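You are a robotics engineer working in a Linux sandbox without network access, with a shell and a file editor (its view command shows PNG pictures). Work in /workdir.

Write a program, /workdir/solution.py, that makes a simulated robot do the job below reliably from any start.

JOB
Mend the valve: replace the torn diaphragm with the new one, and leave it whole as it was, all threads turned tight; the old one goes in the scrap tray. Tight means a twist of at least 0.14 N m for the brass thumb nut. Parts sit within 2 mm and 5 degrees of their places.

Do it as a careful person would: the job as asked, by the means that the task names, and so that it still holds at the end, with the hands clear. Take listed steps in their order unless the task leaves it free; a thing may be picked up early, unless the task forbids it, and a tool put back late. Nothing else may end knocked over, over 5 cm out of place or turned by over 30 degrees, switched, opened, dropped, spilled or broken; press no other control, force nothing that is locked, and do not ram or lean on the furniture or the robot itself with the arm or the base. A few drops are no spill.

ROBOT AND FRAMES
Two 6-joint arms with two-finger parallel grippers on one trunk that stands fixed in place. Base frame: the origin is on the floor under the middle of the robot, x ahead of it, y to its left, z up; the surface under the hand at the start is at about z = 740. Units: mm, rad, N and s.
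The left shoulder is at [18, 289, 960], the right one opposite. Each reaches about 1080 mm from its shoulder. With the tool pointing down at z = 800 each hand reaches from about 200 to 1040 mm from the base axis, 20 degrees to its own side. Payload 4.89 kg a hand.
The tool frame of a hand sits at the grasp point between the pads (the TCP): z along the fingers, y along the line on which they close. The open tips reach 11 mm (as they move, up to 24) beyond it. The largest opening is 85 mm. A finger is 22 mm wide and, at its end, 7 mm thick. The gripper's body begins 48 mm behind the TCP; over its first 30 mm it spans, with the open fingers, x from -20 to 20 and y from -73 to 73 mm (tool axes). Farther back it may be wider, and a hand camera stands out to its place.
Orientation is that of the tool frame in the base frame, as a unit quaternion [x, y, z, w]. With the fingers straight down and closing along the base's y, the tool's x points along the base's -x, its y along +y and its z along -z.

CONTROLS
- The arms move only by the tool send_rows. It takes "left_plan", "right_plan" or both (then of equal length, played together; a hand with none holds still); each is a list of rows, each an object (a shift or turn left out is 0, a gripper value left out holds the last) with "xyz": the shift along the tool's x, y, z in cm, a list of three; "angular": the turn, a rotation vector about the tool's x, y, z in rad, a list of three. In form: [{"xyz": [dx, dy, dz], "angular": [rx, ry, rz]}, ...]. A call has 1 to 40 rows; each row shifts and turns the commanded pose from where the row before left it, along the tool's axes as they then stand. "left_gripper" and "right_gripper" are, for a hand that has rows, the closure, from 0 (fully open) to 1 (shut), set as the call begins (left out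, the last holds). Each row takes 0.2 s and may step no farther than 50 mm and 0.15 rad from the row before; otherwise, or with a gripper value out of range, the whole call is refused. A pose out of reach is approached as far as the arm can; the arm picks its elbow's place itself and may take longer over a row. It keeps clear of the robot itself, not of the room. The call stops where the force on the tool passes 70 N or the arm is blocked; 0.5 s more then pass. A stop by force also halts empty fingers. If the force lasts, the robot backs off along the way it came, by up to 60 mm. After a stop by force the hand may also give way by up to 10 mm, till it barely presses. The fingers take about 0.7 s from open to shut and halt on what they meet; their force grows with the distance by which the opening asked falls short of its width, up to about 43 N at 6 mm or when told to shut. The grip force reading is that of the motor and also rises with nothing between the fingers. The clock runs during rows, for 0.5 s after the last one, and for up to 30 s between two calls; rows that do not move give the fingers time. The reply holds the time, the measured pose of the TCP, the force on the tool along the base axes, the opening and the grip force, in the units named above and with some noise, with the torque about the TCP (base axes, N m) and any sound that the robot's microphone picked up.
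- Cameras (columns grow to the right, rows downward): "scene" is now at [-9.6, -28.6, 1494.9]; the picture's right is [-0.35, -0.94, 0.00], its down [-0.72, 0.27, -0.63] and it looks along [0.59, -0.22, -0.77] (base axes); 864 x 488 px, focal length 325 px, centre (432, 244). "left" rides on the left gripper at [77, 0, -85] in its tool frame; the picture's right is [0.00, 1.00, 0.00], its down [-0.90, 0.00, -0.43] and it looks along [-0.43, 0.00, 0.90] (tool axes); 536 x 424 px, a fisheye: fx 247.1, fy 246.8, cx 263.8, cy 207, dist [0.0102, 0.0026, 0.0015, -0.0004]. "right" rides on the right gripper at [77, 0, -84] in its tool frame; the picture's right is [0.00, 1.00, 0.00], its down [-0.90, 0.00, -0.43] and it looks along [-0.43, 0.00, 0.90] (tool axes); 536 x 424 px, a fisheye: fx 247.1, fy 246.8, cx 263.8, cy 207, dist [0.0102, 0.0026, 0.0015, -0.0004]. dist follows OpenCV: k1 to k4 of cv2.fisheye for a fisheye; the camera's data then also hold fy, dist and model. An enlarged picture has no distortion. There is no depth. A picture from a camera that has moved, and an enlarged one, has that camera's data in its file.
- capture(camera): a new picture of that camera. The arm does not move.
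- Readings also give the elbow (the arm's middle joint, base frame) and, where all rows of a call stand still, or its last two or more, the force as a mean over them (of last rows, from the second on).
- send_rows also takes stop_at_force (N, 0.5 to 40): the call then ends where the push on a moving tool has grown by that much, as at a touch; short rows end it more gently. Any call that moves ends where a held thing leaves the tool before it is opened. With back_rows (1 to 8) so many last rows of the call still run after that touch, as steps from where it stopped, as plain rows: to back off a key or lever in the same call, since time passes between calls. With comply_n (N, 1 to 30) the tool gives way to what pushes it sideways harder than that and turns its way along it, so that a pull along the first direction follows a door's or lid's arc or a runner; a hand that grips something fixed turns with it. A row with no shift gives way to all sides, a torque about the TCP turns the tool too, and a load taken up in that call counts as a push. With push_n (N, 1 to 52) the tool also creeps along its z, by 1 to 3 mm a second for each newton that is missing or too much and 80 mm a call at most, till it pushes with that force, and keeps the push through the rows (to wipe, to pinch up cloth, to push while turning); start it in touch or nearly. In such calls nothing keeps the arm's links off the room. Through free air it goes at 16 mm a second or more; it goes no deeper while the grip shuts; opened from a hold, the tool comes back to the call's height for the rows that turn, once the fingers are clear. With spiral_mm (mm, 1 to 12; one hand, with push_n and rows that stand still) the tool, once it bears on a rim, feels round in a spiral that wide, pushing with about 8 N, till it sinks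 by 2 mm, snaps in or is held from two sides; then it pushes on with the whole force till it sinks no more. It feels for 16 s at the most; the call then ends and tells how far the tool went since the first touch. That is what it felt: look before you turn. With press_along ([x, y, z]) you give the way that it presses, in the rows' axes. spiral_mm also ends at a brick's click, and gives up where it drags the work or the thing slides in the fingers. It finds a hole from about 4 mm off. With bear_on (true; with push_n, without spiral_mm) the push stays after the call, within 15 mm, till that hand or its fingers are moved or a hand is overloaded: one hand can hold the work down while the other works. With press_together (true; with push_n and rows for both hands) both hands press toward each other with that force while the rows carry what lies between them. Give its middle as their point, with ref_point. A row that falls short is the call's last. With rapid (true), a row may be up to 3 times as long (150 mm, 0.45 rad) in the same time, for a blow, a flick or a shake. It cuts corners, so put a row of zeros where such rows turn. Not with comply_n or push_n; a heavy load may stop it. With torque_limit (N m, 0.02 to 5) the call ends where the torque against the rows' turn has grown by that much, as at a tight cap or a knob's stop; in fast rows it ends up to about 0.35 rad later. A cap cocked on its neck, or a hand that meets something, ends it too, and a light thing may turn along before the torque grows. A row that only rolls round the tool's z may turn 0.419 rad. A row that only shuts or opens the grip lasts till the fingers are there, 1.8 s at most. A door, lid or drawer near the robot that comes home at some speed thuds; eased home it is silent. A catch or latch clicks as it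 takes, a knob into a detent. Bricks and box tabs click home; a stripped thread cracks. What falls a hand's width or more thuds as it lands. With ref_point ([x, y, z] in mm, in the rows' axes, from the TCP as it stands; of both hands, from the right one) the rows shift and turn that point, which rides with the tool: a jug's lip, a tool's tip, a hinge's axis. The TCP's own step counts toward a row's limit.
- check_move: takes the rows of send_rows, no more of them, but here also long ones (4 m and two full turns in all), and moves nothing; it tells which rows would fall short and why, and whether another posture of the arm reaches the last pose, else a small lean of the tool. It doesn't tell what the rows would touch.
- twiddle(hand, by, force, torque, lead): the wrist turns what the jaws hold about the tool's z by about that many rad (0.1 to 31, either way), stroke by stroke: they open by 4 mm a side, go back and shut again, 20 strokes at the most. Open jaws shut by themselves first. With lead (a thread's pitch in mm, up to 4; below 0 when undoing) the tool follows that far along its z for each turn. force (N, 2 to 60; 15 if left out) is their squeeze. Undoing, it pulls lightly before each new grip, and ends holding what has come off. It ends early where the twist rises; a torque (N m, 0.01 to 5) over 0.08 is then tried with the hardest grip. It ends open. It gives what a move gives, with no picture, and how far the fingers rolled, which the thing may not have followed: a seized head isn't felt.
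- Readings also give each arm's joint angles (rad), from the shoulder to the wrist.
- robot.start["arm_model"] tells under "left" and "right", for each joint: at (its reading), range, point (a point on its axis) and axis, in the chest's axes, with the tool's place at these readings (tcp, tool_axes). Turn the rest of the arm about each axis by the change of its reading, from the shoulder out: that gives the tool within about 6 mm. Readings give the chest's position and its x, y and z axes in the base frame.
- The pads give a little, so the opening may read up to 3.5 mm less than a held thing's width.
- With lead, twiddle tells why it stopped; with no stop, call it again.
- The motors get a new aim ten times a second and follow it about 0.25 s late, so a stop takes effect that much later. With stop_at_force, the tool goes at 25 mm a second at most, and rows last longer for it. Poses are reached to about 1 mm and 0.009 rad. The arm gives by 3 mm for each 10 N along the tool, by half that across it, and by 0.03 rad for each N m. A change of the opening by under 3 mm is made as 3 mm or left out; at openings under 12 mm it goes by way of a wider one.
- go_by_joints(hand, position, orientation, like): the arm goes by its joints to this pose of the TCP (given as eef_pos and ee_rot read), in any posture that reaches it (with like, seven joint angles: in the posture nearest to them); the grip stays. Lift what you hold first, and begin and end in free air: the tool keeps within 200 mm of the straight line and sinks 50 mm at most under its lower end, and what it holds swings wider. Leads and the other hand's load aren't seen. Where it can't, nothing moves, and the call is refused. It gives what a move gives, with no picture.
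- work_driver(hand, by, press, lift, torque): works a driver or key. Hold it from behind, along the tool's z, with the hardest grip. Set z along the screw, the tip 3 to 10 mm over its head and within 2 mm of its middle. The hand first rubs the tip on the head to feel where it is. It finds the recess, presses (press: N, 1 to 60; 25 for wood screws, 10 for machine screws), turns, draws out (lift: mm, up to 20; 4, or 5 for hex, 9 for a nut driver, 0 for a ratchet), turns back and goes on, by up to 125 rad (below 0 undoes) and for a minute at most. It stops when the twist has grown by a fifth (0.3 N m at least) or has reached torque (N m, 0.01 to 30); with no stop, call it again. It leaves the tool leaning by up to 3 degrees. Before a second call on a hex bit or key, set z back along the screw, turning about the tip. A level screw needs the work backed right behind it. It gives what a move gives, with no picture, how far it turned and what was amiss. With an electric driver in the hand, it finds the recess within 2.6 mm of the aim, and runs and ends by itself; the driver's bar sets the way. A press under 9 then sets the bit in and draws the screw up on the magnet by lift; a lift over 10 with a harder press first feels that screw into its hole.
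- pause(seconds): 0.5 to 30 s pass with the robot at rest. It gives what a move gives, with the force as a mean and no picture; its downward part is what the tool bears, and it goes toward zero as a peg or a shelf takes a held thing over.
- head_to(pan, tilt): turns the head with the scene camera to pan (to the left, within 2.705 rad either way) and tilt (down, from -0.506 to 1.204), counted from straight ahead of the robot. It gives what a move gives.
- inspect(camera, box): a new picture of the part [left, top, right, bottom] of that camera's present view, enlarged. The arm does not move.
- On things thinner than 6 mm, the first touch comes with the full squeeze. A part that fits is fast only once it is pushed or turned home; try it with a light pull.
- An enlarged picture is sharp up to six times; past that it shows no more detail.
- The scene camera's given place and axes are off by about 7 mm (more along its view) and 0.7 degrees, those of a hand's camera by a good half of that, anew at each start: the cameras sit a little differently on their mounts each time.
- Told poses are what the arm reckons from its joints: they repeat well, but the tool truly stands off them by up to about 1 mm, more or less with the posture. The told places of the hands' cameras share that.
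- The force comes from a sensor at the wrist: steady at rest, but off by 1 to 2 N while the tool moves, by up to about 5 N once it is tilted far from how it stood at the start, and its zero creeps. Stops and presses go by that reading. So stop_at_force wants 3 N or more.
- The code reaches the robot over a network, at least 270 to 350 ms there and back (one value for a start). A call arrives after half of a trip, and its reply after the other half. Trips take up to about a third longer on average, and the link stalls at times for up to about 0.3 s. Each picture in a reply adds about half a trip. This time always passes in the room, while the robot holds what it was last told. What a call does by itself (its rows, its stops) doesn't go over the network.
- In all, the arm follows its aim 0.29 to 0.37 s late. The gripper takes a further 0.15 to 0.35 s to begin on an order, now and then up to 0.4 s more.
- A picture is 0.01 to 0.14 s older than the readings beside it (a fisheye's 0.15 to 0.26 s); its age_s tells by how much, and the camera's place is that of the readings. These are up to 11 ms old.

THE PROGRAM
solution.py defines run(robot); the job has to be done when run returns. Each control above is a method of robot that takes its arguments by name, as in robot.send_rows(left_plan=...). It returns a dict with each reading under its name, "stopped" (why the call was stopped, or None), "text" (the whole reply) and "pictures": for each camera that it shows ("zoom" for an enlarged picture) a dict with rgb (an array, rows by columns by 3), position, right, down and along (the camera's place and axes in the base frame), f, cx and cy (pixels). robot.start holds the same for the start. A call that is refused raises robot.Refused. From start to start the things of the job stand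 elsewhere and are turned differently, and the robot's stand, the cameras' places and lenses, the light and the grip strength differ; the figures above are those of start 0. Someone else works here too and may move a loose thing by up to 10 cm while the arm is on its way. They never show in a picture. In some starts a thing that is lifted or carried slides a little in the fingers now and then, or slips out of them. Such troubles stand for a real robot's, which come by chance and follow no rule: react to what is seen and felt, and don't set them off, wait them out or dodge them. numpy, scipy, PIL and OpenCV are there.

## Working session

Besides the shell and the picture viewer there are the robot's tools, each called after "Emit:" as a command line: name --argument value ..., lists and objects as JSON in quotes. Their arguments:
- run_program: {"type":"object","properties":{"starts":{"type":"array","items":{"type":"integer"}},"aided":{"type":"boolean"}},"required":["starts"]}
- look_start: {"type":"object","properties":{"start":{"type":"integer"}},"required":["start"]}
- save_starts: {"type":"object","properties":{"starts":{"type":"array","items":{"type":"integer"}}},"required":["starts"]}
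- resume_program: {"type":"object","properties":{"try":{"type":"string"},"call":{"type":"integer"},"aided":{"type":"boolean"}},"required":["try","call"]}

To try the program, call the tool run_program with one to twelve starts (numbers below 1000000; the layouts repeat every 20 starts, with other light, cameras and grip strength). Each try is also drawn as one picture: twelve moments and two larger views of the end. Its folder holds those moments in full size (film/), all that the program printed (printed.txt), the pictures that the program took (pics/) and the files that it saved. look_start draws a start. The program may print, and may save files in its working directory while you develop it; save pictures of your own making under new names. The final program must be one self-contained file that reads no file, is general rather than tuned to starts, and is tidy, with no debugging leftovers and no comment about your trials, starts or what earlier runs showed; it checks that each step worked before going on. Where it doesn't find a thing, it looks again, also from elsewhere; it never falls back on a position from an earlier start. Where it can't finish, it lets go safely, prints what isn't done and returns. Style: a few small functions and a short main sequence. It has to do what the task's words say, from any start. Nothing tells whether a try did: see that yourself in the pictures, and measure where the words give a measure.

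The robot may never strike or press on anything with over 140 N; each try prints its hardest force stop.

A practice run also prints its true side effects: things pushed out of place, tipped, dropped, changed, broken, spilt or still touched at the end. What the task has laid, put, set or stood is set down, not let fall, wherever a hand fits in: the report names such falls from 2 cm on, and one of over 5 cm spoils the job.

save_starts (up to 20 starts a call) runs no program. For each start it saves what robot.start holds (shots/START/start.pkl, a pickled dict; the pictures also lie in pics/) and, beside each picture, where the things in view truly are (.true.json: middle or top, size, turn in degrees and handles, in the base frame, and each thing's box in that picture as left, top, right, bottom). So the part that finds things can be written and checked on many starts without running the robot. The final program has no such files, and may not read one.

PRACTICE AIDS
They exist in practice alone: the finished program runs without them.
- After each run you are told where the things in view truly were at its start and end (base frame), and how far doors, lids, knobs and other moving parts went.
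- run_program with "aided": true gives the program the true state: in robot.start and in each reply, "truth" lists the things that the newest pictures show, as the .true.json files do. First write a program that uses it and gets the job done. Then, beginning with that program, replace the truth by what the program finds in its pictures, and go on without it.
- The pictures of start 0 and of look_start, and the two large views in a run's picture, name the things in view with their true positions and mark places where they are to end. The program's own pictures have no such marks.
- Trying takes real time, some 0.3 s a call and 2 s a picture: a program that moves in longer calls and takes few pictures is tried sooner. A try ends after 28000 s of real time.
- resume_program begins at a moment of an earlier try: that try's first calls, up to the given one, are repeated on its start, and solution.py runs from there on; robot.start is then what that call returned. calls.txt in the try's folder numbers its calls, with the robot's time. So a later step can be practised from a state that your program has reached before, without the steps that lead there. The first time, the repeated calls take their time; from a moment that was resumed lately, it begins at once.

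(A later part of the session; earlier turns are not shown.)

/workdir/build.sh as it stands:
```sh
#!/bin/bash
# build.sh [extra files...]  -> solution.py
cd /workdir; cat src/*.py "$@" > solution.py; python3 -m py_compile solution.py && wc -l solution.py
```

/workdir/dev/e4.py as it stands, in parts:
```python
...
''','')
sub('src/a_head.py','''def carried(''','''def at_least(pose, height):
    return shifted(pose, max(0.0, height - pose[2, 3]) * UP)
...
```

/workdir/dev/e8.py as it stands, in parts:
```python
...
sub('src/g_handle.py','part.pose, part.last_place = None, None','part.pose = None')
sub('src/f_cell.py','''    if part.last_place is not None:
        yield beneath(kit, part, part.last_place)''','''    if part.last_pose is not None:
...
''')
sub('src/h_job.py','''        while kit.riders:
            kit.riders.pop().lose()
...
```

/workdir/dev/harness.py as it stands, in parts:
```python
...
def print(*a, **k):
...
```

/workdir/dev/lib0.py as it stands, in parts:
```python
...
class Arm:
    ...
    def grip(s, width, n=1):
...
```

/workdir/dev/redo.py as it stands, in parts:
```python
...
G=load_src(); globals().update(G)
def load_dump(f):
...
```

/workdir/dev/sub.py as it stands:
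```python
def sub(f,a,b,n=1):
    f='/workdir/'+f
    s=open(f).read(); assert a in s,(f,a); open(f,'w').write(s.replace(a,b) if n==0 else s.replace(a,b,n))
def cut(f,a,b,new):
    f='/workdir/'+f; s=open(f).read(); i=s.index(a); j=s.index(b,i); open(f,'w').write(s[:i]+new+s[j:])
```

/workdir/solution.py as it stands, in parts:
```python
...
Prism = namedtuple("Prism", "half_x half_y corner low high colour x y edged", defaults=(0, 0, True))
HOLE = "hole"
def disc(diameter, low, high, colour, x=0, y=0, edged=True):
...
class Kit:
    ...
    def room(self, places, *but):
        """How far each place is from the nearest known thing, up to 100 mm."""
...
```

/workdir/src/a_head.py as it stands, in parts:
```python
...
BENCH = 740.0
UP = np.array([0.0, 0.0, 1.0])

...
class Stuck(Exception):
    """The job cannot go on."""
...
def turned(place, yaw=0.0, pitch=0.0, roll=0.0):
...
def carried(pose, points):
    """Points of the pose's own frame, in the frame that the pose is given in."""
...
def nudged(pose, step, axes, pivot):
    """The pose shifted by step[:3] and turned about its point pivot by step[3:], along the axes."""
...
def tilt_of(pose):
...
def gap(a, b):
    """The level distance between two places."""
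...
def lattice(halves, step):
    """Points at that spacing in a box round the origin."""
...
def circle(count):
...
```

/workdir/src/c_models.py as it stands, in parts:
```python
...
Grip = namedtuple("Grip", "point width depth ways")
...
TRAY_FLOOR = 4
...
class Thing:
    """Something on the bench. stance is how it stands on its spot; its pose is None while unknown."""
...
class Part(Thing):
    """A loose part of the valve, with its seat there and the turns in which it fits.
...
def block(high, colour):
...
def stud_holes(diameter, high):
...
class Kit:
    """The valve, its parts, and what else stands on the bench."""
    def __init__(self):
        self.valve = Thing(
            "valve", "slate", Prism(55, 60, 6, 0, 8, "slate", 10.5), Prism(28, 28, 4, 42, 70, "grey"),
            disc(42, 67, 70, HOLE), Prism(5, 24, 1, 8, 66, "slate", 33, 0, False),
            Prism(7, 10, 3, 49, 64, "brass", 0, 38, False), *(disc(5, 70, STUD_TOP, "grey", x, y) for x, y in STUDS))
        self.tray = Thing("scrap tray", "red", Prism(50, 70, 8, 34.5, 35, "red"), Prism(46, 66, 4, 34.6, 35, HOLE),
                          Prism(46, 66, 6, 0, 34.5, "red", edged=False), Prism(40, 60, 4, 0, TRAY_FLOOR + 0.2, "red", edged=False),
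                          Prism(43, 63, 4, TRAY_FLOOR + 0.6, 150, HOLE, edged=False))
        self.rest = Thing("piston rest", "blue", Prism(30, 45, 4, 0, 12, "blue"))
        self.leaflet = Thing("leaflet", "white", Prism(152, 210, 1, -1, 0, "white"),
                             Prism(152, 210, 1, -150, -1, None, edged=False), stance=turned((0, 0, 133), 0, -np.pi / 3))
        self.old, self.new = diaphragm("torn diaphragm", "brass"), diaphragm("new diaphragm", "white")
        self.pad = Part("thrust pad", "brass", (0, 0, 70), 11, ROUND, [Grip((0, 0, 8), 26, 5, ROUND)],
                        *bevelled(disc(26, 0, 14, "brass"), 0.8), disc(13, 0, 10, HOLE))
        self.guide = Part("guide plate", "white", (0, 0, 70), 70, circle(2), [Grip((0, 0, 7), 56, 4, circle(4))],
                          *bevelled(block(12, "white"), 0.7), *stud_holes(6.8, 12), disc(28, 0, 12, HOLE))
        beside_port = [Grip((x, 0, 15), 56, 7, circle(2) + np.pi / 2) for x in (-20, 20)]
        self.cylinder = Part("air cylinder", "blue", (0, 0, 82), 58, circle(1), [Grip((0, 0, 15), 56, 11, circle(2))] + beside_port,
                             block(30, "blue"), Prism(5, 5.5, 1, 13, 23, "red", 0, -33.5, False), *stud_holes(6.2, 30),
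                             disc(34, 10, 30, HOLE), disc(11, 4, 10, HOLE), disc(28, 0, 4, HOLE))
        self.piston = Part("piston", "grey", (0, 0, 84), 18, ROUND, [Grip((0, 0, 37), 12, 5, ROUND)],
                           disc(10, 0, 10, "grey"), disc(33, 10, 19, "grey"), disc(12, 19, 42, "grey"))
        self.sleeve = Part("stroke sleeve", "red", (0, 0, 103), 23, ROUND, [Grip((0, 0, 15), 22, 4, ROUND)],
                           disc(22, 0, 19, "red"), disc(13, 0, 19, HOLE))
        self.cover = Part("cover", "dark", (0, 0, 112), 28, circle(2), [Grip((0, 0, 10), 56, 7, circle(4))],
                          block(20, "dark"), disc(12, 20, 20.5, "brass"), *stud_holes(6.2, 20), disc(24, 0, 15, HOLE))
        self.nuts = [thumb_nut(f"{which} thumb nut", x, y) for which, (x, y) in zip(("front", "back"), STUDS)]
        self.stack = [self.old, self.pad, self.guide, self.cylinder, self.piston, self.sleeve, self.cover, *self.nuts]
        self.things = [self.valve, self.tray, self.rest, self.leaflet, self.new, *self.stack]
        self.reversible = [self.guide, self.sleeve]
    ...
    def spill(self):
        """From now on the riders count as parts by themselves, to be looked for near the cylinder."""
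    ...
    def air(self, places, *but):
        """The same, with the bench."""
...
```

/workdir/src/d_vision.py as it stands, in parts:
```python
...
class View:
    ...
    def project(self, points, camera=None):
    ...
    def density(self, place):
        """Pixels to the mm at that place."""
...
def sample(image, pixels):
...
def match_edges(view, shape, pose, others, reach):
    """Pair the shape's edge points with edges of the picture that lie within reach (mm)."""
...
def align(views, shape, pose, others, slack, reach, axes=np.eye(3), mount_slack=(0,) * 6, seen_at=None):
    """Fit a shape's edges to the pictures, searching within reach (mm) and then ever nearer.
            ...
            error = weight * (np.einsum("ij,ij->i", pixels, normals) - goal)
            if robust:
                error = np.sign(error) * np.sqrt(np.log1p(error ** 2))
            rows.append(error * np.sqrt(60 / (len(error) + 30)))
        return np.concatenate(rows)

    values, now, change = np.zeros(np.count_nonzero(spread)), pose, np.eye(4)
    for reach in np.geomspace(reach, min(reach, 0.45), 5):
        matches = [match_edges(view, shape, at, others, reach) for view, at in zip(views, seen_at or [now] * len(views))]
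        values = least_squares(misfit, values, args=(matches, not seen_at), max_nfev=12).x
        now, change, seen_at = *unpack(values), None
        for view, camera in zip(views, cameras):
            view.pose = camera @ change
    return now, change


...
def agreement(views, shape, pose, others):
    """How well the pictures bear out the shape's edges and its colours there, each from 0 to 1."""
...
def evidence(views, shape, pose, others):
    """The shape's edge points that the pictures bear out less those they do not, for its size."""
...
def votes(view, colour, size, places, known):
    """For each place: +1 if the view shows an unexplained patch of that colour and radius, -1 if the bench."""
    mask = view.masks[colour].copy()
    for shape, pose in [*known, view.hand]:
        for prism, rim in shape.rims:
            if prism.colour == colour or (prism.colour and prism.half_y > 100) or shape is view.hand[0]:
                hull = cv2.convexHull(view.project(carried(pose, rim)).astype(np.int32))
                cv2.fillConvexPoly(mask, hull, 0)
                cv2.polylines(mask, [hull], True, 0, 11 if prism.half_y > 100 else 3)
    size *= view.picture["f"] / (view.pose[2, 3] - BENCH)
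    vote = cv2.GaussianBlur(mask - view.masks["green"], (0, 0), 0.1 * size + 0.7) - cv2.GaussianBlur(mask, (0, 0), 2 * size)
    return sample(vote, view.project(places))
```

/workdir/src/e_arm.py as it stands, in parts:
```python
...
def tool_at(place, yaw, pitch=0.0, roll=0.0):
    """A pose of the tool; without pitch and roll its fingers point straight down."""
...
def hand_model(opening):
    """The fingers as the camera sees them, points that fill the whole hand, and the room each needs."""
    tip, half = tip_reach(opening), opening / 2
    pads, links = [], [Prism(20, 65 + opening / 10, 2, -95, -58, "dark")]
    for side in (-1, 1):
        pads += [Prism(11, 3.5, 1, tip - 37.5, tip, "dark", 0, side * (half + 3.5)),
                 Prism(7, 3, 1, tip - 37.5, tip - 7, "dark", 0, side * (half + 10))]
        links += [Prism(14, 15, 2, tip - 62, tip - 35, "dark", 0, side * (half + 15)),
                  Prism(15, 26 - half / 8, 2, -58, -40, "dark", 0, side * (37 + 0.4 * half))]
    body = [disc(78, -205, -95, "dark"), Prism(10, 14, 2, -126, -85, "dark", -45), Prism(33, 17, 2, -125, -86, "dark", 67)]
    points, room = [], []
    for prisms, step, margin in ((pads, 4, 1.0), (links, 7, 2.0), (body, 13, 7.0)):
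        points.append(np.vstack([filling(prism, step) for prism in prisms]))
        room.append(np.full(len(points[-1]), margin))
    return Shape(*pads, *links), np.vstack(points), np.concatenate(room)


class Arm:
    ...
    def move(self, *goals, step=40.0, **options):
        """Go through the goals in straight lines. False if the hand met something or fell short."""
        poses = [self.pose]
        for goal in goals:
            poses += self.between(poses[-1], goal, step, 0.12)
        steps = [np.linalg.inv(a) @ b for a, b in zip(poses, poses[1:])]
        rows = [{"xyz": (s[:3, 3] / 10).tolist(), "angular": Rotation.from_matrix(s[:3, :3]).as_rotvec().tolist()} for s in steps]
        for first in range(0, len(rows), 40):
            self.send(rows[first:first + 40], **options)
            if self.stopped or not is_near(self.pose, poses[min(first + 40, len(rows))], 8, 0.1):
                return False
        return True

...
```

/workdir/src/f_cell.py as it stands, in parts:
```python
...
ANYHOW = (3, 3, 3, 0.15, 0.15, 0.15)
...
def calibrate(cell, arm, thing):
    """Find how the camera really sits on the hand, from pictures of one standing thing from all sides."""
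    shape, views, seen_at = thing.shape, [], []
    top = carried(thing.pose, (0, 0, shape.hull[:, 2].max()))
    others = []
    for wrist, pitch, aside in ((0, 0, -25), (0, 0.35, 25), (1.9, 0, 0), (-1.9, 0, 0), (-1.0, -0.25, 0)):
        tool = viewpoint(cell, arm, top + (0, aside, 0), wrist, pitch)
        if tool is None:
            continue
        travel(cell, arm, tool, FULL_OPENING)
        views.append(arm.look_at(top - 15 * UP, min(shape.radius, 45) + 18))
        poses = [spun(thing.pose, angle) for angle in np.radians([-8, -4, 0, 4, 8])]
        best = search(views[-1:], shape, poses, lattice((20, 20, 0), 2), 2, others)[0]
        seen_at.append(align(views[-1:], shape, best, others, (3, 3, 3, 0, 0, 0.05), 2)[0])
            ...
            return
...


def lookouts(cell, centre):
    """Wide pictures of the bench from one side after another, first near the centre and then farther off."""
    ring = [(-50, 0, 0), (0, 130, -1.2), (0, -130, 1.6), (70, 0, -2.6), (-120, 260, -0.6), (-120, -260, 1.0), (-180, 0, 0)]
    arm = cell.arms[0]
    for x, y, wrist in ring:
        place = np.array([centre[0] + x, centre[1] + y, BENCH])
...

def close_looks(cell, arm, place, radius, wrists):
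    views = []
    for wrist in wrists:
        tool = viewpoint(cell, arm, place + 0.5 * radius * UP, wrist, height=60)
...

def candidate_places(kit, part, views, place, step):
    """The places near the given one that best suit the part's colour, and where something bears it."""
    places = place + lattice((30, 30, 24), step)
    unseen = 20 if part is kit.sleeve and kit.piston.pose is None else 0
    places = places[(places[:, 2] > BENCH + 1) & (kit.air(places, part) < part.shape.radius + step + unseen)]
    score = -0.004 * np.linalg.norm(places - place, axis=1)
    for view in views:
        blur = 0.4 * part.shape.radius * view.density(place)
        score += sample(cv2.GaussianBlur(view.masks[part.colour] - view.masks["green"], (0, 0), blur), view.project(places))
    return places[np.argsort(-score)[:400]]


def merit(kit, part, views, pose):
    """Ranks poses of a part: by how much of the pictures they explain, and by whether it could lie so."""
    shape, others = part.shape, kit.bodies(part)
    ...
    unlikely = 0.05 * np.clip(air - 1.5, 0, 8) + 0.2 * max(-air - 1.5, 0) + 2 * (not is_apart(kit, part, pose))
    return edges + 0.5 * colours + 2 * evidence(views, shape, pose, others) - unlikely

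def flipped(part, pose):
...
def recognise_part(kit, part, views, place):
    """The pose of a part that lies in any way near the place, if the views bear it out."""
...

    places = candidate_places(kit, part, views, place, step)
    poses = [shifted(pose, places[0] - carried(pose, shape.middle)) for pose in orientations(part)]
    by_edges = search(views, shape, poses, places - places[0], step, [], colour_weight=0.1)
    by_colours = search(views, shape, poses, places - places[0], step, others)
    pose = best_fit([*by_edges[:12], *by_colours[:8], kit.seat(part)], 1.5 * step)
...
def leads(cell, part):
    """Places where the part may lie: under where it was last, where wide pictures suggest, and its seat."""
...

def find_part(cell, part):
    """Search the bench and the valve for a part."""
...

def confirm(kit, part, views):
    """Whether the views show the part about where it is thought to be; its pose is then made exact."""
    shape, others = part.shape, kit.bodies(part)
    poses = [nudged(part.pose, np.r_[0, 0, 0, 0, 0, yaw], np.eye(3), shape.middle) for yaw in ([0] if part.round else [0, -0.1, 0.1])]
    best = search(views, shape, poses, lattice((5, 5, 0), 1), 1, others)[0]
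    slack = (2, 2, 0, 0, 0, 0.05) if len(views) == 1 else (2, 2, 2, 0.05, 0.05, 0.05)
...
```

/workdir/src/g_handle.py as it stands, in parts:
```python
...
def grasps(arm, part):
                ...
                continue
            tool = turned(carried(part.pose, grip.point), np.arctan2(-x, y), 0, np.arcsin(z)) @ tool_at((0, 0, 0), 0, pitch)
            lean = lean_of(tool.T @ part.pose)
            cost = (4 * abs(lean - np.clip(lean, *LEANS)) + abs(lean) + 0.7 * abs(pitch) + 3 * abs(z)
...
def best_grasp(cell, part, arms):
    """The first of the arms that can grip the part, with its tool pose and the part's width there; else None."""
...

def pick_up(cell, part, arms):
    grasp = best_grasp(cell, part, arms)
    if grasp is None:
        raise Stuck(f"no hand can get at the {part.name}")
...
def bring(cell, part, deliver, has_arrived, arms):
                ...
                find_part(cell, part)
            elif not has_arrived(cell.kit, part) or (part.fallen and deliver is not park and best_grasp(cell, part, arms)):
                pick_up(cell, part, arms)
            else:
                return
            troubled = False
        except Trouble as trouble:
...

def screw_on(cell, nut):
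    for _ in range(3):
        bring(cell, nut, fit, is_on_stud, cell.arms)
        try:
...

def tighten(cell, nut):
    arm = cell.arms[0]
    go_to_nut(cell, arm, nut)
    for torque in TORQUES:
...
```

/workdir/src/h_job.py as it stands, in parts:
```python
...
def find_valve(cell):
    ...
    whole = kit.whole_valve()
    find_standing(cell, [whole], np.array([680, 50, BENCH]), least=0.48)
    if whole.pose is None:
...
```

```bash
cd /workdir && grep -E "pad" runs/036_start187/log.txt | sed -E 's/ +/ /g; s/ [0-9]+s [0-9]+r\]/]/' | cut -c1-185 | head -16; cat dev/bench_rec.py; python3 dev/sheet.py a.png 4 0.75 runs/036_start187/ov_04[0-9]*pad* runs/036_start187/ov_05[0-9]*pad*
```

```text
[ 272] grasp thrust pad left [719.44 -50.25 836.28] [-30. 0. 0.] 26
[ 277] confirm thrust pad 1 at [719.33 -49.88 816.64] tilt 0.0 yaw -0.6 | err [-0.67 0.12 -0.36] tilt 0 yaw -90.0 True agree [0.95 1. ] ov39
[ 279] take thrust pad [-0.49 0. 20.16] lean 0.1 o 25.6
[ 283] INJECT drop thrust pad [-180.25 0.05 123.9 ]
[ 285] PRINT Trying again: the thrust pad slipped out of the fingers.
[ 298] recognise thrust pad [538.89 -50.77 749.74] None agree [0. 0.] ov42
[ 316] recognise thrust pad [504.37 -1.72 750.93] at [505.54 -1.03 752.38] tilt 85.7 yaw -114.3 | err [-0.46 -0.03 -0.62] tilt 86 yaw 8.0 agree [0.93 0.75] ov45
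[ 316] ===== take_off thrust pad at [505.54 -1.03 752.38] tilt 85.7 yaw -114.3 | err [-0.46 -0.03 -0.62] tilt 86 yaw 8.0
[ 363] grasp thrust pad left [504.95 -15.2 765.64] [-92.38 45. -0. ] 26
[ 368] confirm thrust pad 1 at [505.31 -0.64 752.38] tilt 85.7 yaw -91.9 | err [-0.69 0.36 -0.62] tilt 86 yaw 8.0 True agree [0.96 1. ] ov54
[ 370] take thrust pad [ 1.56 -0. 19.63] lean -40.8 o 25.6
[ 371] INJECT drop thrust pad [-213.7 49.49 27.64]
[ 373] PRINT Trying again: the thrust pad slipped out of the fingers.
[ 386] recognise thrust pad [505.84 -0.86 749.37] at [511.97 -35.29 746.55] tilt 4.8 yaw -37.4 | err [-0.03 0.71 -0.45] tilt 180 yaw -45.0 agree [0.8 0.95] ov57
[ 386] grasp thrust pad left [511.56 -36.95 766.12] [-103.95 5. 0. ] 26
[ 390] confirm thrust pad 1 at [511.82 -36.03 746.55] tilt 4.8 yaw -107.0 | err [-0.18 -0.03 -0.45] tilt 180 yaw -45.0 True agree [0.85 0.89] ov58
"""bench_rec.py k n [filter]: re-run recognise_part on the dumps that have the part in view"""
from redo import *
kit=Kit(); k,n=int(sys.argv[1]),int(sys.argv[2])
cases=[]
for f in sorted(glob.glob('/workdir/runs/0*/dump_*.pkl')):
    if f[14:17]<'023' or f[14:17]=='029' and 30<int(f[-7:-4])<340: continue
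    tag=glob.glob(os.path.dirname(f)+f'/ov_{f[-7:-4]}_*')
    if not tag or '_rec_' not in tag[0]: continue
    cases.append(f)
seen=[]
todo=[]
for f in cases:
    views,pose,others,truth,kind,name=load_dump(f)
    if len(views)<2: continue
    # where the views' axes meet
    A=sum(np.eye(3)-np.outer(v.pose[:3,2],v.pose[:3,2]) for v in views); b=sum((np.eye(3)-np.outer(v.pose[:3,2],v.pose[:3,2]))@v.pose[:3,3] for v in views)
    aim=np.linalg.solve(A,b)
    c=[t for t in truth if TN.get(name,name) in t['name'] and 'centre' in t and np.linalg.norm(aim-t['centre'])<32]
    if 'nut' in name: c=[t for t in c if not any(np.linalg.norm(carried(p,s.middle)-t['centre'])<4 and len(s.prisms)==4 for s,p in others)]
    key=(f[14:26],name,tuple(np.round(np.array(c[0]['centre'])/3)) if c else None)
    if seen.count(key)>=(3 if c else 1) or (name=='new diaphragm' and c and sum(s[1]==name for s in seen)>6): continue
    seen.append(key); todo.append((f,aim,c[0] if c else None))
for f,aim,t in todo[k::n]:
    views,pose,others,truth,kind,name=load_dump(f)
    if len(sys.argv)>3 and not re.search(sys.argv[3],name+' '+f): continue
    part=next(x for x in kit.things if x.name==name)
    kit.bodies=lambda *a: others; kit.valve.pose=others[0][1]; part.last_pose=pose; t0=time.time()
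    p=recognise_part(kit,part,views,aim)
    if t is None and p is not None:
        t=min([t for t in truth if TN.get(name,name) in t['name'] and 'centre' in t],key=lambda t:np.linalg.norm(carried(p,part.shape.middle)-t['centre']),default=None)
    if t is None: ok=p is None; e=None
    else:
        e=None if p is None else err(part,p,truth); tl=t.get('tilt',0); tl=min(tl,180-tl) if part in kit.reversible else tl
        ok=p is not None and np.linalg.norm(e)<3.5 and abs(np.degrees(tilt_of(p))-tl)<6
    print('ok  ' if ok else 'BAD ',f[14:26],f[-7:-4],name,'truth',t and t.get('tilt'),t and round(t['centre'][2]),'->',None if p is None else (e,round(np.degrees(tilt_of(p))),np.array(agreement(views,part.shape,p,others))),f"{time.time()-t0:.0f}s",flush=True)
```

View /workdir/pics/a.png

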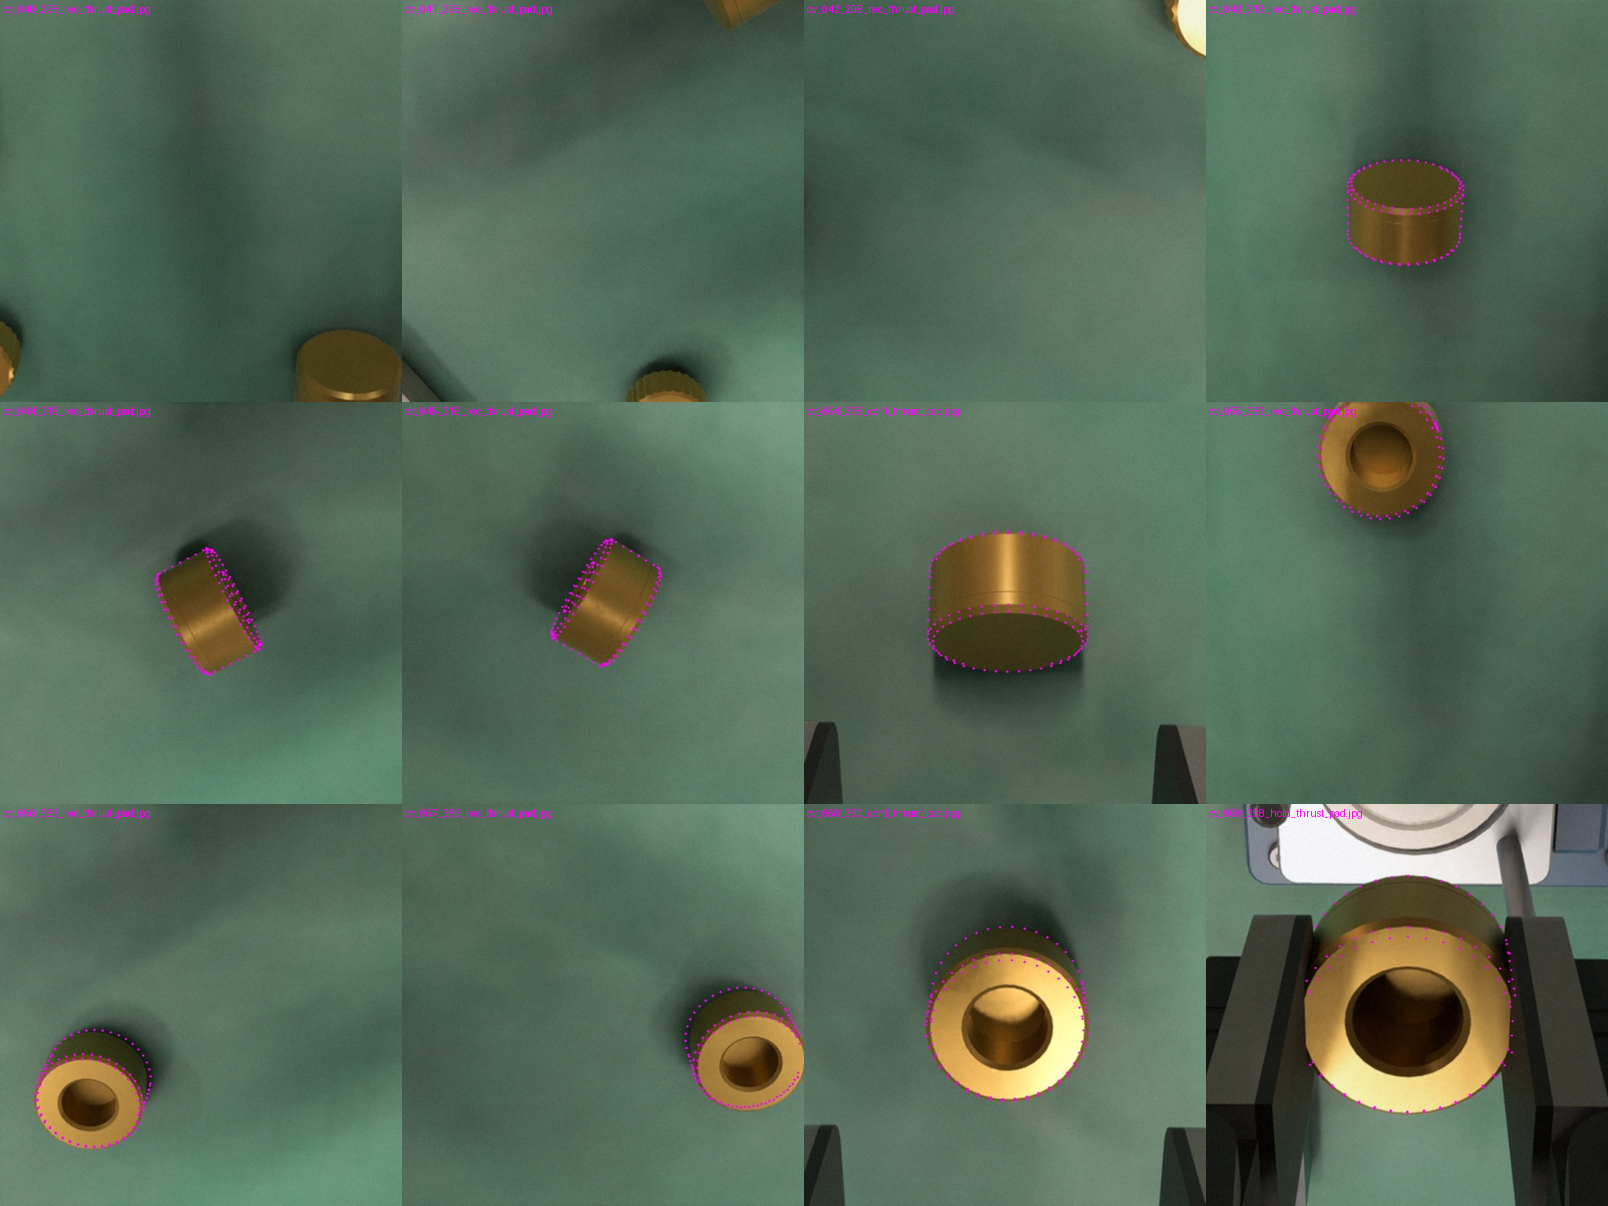

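```bash
cd /workdir/dev && python3 - <<'EOF'
from redo import *
views,pose,others,truth,kind,name=load_dump('/workdir/runs/036_start187/dump_057.pkl')
kit=Kit(); kit.bodies=lambda *a: others; kit.valve.pose=others[0][1]; part=kit.pad
for p in (pose,flipped(part,pose),flipped(part,turned(pose[:3,3]))):
  for reach in (1.0,2.0):
    q=align(views,part.shape,p,others,ANYHOW,reach)[0]
    print(reach,carried(q,part.shape.middle),round(np.degrees(tilt_of(q)),1),np.array(agreement(views,part.shape,q,others)),round(evidence(views,part.shape,q,others),3),round(merit(kit,part,views,q),3),kit.air(carried(q,part.shape.hull)).min())
EOF
```

```text
1.0 [511.9  -35.91 747.13] 0.4 [0.96 0.96] 0.298 2.037 0.045655608462425334
2.0 [511.89 -35.93 747.09] 0.3 [0.96 0.96] 0.298 2.038 0.016984370102704816
1.0 [511.8  -36.07 746.92] 179.6 [0.93 0.93] 0.351 2.095 -0.15746348603670413
2.0 [511.79 -36.05 746.93] 179.7 [0.93 0.95] 0.347 2.095 -0.12108298073508195
1.0 [511.8  -36.03 746.91] 179.8 [0.92 0.94] 0.345 2.084 -0.14063354600341427
2.0 [511.75 -36.07 746.91] 179.5 [0.92 0.94] 0.342 2.071 -0.20196252537209602
```

```bash
cd /workdir/dev && python3 - <<'EOF'
from sub import *
cut('src/f_cell.py','def find_part(','def confirm(','''def examine(cell, part, place):
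    """Look from three sides whether the part lies near the place, and note its pose."""
    arm = next((arm for arm in cell.arms if gap(arm.base, place) < 930), cell.arms[0])
    views = close_looks(cell, arm, place, part.shape.radius + 16, (2.1, 0, -2.1))
    part.pose = recognise_part(cell.kit, part, views, place) if len(views) > 1 else None
    return part.pose is not None


def find_part(cell, part):
    """Search the bench and the valve for a part; one at the rim of the pictures is looked at anew."""
    for place in leads(cell, part):
        if examine(cell, part, place) and (gap(part.place, place) < 18 or examine(cell, part, part.place)):
            if part is cell.kit.cylinder and tilt_of(part.pose) > 1.9:
                cell.kit.spill()
            return
    raise Stuck(f"the {part.name} is nowhere to be seen")


''')
sub('dev/bench_rec.py',"kit=Kit(); k,n","""_ev=G['evidence']; _w=float(os.environ.get('W',1)); G['evidence']=lambda *a:_w*_ev(*a)
kit=Kit(); k,n""")
sub('dev/bench_rec.py',"if f[14:17]<'023' or","if f[14:17]<'028' or")
EOF
export OMP_NUM_THREADS=1 OPENBLAS_NUM_THREADS=1; (W=1 python3 bench_rec.py 0 1 > /tmp/w1 2>&1 & W=2 python3 bench_rec.py 0 1 > /tmp/w2 2>&1; wait); grep -c ok /tmp/w1 /tmp/w2; grep BAD /tmp/w1 /tmp/w2 | cut -c1-170
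```

```text
Still running in the background as job /tmp/bash_jobs.1000/a917f73ca960 (pid 10295).
```

```bash
cd /workdir; cat /tmp/bash_jobs.1000/a917f73ca960/rc 2>/dev/null; wc -l /tmp/w1 /tmp/w2; grep BAD /tmp/w1 /tmp/w2 | cut -c1-170; tail -1 /tmp/w1 | cut -c1-100; awk 'length>120{print FILENAME":"FNR": "length}' src/*.py
```

```text
0
  275 /tmp/w1
  275 /tmp/w2
  550 total
/tmp/w1:BAD  028_start122 057 stroke sleeve truth 106 753 -> None 5s
/tmp/w1:BAD  029_start4/d 010 thrust pad truth None None -> (None, 180, array([0.92, 0.91])) 7s
/tmp/w1:BAD  029_start4/d 422 cover truth None None -> (None, 180, array([0.96, 0.86])) 43s
/tmp/w1:BAD  033_start158 047 thrust pad truth None None -> (None, 180, array([0.88, 0.84])) 7s
/tmp/w1:BAD  036_start189 102 stroke sleeve truth 90 756 -> None 5s
/tmp/w2:BAD  028_start122 057 stroke sleeve truth 106 753 -> None 5s
/tmp/w2:BAD  029_start4/d 010 thrust pad truth None None -> (None, 180, array([0.92, 0.91])) 7s
/tmp/w2:BAD  029_start4/d 422 cover truth None None -> (None, 180, array([0.96, 0.86])) 44s
/tmp/w2:BAD  033_start158 047 thrust pad truth None None -> (None, 180, array([0.88, 0.84])) 6s
/tmp/w2:BAD  036_start189 102 stroke sleeve truth 90 756 -> None 5s
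ok   037_start189 050 stroke sleeve truth 1 769 -> (array([-0.  , -0.71, -1.27]), 1, array([0.84, 0.
src/c_models.py:70: 131
src/c_models.py:81: 132
src/d_vision.py:173: 121
src/d_vision.py:213: 124
src/e_arm.py:30: 123
src/e_arm.py:122: 130
src/f_cell.py:98: 123
src/f_cell.py:184: 124
src/f_cell.py:265: 134
src/g_handle.py:37: 124
src/g_handle.py:318: 123
```

```bash
cd /workdir/dev && python3 - <<'EOF'
from sub import *
sub('src/f_cell.py','2 * evidence(views, shape, pose, others) - unlikely','3 * evidence(views, shape, pose, others) - unlikely')
cut('src/f_cell.py','def candidate_places(','def merit(','''def candidate_places(kit, part, views, place, step):
    """The places near the given one that best suit the part's colour, and where something may bear it."""
    places = place + lattice((30, 30, 24), step)
    score = -0.004 * np.linalg.norm(places - place, axis=1)
    for view in views:
        blur = 0.4 * part.shape.radius * view.density(place)
        patches = cv2.GaussianBlur(view.masks[part.colour] - view.masks["green"], (0, 0), blur)
        score += sample(patches, view.project(places))
    unseen = 20 if part is kit.sleeve and kit.piston.pose is None else 0
    borne = (places[:, 2] > BENCH + 1) & (kit.air(places, part) < part.shape.radius + step + unseen)
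    return places[borne][np.argsort(-score[borne])[:400]]


''')
sub('src/f_cell.py','''    places = candidate_places(kit, part, views, place, step)
''','''    places = candidate_places(kit, part, views, place, step)
    if not len(places):
        return None
''')
# long lines
cut('src/c_models.py','        self.tray = Thing(','        self.rest =','''        self.tray = Thing(
            "scrap tray", "red", Prism(50, 70, 8, 34.5, 35, "red"), Prism(46, 66, 4, 34.6, 35, HOLE),
            Prism(46, 66, 6, 0, 34.5, "red", edged=False), Prism(40, 60, 4, 0, TRAY_FLOOR + 0.2, "red", edged=False),
            Prism(43, 63, 4, TRAY_FLOOR + 0.6, 150, HOLE, edged=False))
''')
cut('src/c_models.py','        self.leaflet = Thing(','        self.old,','''        self.leaflet = Thing(
            "leaflet", "white", Prism(152, 210, 1, -1, 0, "white"), Prism(152, 210, 1, -150, -1, None, edged=False),
            stance=turned((0, 0, 133), 0, -np.pi / 3))
''')
cut('src/c_models.py','        self.cylinder = Part(','        self.piston =','''        self.cylinder = Part(
            "air cylinder", "blue", (0, 0, 82), 58, circle(1), [Grip((0, 0, 15), 56, 11, circle(2)), *beside_port],
            block(30, "blue"), Prism(5, 5.5, 1, 13, 23, "red", 0, -33.5, False), *stud_holes(6.2, 30),
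            disc(34, 10, 30, HOLE), disc(11, 4, 10, HOLE), disc(28, 0, 4, HOLE))
''')
sub('src/d_vision.py','''        matches = [match_edges(view, shape, at, others, reach) for view, at in zip(views, seen_at or [now] * len(views))]
''','''        guesses = seen_at or [now] * len(views)
        matches = [match_edges(view, shape, guess, others, reach) for view, guess in zip(views, guesses)]
''')
sub('src/d_vision.py','''    vote = cv2.GaussianBlur(mask - view.masks["green"], (0, 0), 0.1 * size + 0.7) - cv2.GaussianBlur(mask, (0, 0), 2 * size)
    return sample(vote, view.project(places))
''','''    patches = cv2.GaussianBlur(mask - view.masks["green"], (0, 0), 0.1 * size + 0.7)
    return sample(patches - cv2.GaussianBlur(mask, (0, 0), 2 * size), view.project(places))
''')
sub('src/e_arm.py','''    body = [disc(78, -205, -95, "dark"), Prism(10, 14, 2, -126, -85, "dark", -45), Prism(33, 17, 2, -125, -86, "dark", 67)]
''','''    body = [disc(78, -205, -95, "dark"), Prism(10, 14, 2, -126, -85, "dark", -45),
            Prism(33, 17, 2, -125, -86, "dark", 67)]
''')
sub('src/e_arm.py','''        rows = [{"xyz": (s[:3, 3] / 10).tolist(), "angular": Rotation.from_matrix(s[:3, :3]).as_rotvec().tolist()} for s in steps]
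''','''        rows = [{"xyz": (s[:3, 3] / 10).tolist(), "angular": Rotation.from_matrix(s[:3, :3]).as_rotvec().tolist()}
                for s in steps]
''')
sub('src/f_cell.py','''    ring = [(-50, 0, 0), (0, 130, -1.2), (0, -130, 1.6), (70, 0, -2.6), (-120, 260, -0.6), (-120, -260, 1.0), (-180, 0, 0)]
''','''    ring = [(-50, 0, 0), (0, 130, -1.2), (0, -130, 1.6), (70, 0, -2.6),
            (-120, 260, -0.6), (-120, -260, 1.0), (-180, 0, 0)]
''')
sub('src/f_cell.py','''    poses = [nudged(part.pose, np.r_[0, 0, 0, 0, 0, yaw], np.eye(3), shape.middle) for yaw in ([0] if part.round else [0, -0.1, 0.1])]
''','''    yaws = [0] if part.round else [0, -0.1, 0.1]
    poses = [nudged(part.pose, np.r_[0, 0, 0, 0, 0, yaw], np.eye(3), shape.middle) for yaw in yaws]
''')
sub('src/g_handle.py','''            tool = turned(carried(part.pose, grip.point), np.arctan2(-x, y), 0, np.arcsin(z)) @ tool_at((0, 0, 0), 0, pitch)
''','''            jaws = turned(carried(part.pose, grip.point), np.arctan2(-x, y), 0, np.arcsin(z))
            tool = jaws @ tool_at((0, 0, 0), 0, pitch)
''')
sub('src/g_handle.py','''            elif not has_arrived(cell.kit, part) or (part.fallen and deliver is not park and best_grasp(cell, part, arms)):
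                pick_up(cell, part, arms)
            else:
                return
''','''            elif not has_arrived(cell.kit, part):
                pick_up(cell, part, arms)
            elif part.fallen and deliver is not park and best_grasp(cell, part, arms):
                pick_up(cell, part, arms)
            else:
                return
''')
sub('src/h_job.py','np.array([680, 50, BENCH]), least','BENCH_MIDDLE, least')
sub('src/a_head.py','UP = np.array','BENCH_MIDDLE = np.array([680.0, 0.0, BENCH])  # straight ahead, where the search for the valve begins\nUP = np.array')
EOF
cd ..; ./build.sh; awk 'length>120{print FILENAME":"FNR": "length}' solution.py
python3 - <<'EOF'
import ast,re,collections
src=open('/workdir/solution.py').read(); t=ast.parse(src)
words=collections.Counter(re.findall(r'[A-Za-z_]\w*',src))
for n in ast.walk(t):
    if isinstance(n,(ast.FunctionDef,ast.ClassDef)) and words[n.name]<2: print('unused',n.name)
    if isinstance(n,ast.Assign):
        for x in ast.walk(n):
            if isinstance(x,ast.Name) and isinstance(x.ctx,ast.Store) and words[x.id]<2: print('unused var',x.id)
            if isinstance(x,ast.Attribute) and isinstance(x.ctx,ast.Store) and words[x.attr]<2: print('unused attr',x.attr)
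for n in ast.walk(t):
    if isinstance(n,ast.FunctionDef):
        used={x.id for x in ast.walk(n) if isinstance(x,ast.Name) and isinstance(x.ctx,ast.Load)}
        for a in n.args.args:
            if a.arg not in used and a.arg!='self': print('unused arg',n.name,a.arg)
        for x in ast.walk(n):
            if isinstance(x,ast.Name) and isinstance(x.ctx,ast.Store) and x.id not in used and x.id!='_': print('unused local',n.name,x.id)
print([ (n.name,n.end_lineno-n.lineno) for n in ast.walk(t) if isinstance(n,ast.FunctionDef) and n.end_lineno-n.lineno>24])
print('no doc:',[n.name for n in t.body if isinstance(n,ast.FunctionDef) and not ast.get_docstring(n) and n.end_lineno-n.lineno>5])
EOF
grep -nE "truth|open\(|pickle|imwrite|_DEV|sleep" solution.py
```

```text
1577 solution.py
unused arg is_off_valve kit
unused arg is_upright kit
[('align', 34), ('bring', 30), ('__init__', 34)]
no doc: ['close_looks', 'pick_up', 'screw_on', 'tighten', 'run']
```

```bash
cd /workdir/dev && python3 - <<'EOF'
from sub import *
sub('src/f_cell.py','''def close_looks(cell, arm, place, radius, wrists):
''','''def close_looks(cell, arm, place, radius, wrists):
    """Enlarged pictures of the place, one for each angle of the wrist at which the hand has room."""
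''')
sub('src/f_cell.py','''    shape, views, seen_at = thing.shape, [], []
    top = carried(thing.pose, (0, 0, shape.hull[:, 2].max()))
    others = []
''','''    shape, others, views, seen_at = thing.shape, [], [], []
    top = carried(thing.pose, (0, 0, shape.hull[:, 2].max()))
''')
sub('src/g_handle.py','''def pick_up(cell, part, arms):
''','''def pick_up(cell, part, arms):
    """See that the part is still there, grip it and lift it; a nut on its stud is undone first."""
''')
sub('src/g_handle.py','''def screw_on(cell, nut):
''','''def screw_on(cell, nut):
    """Put the nut on its stud and run it down; if it does not go, take it off and begin anew."""
''')
sub('src/g_handle.py','''def tighten(cell, nut):
''','''def tighten(cell, nut):
    """Turn the nut till the wrist feels the torque."""
''')
EOF
cd ..; ./build.sh; cp solution.py dev/final_v1.py
```

```text
1580 solution.py
```

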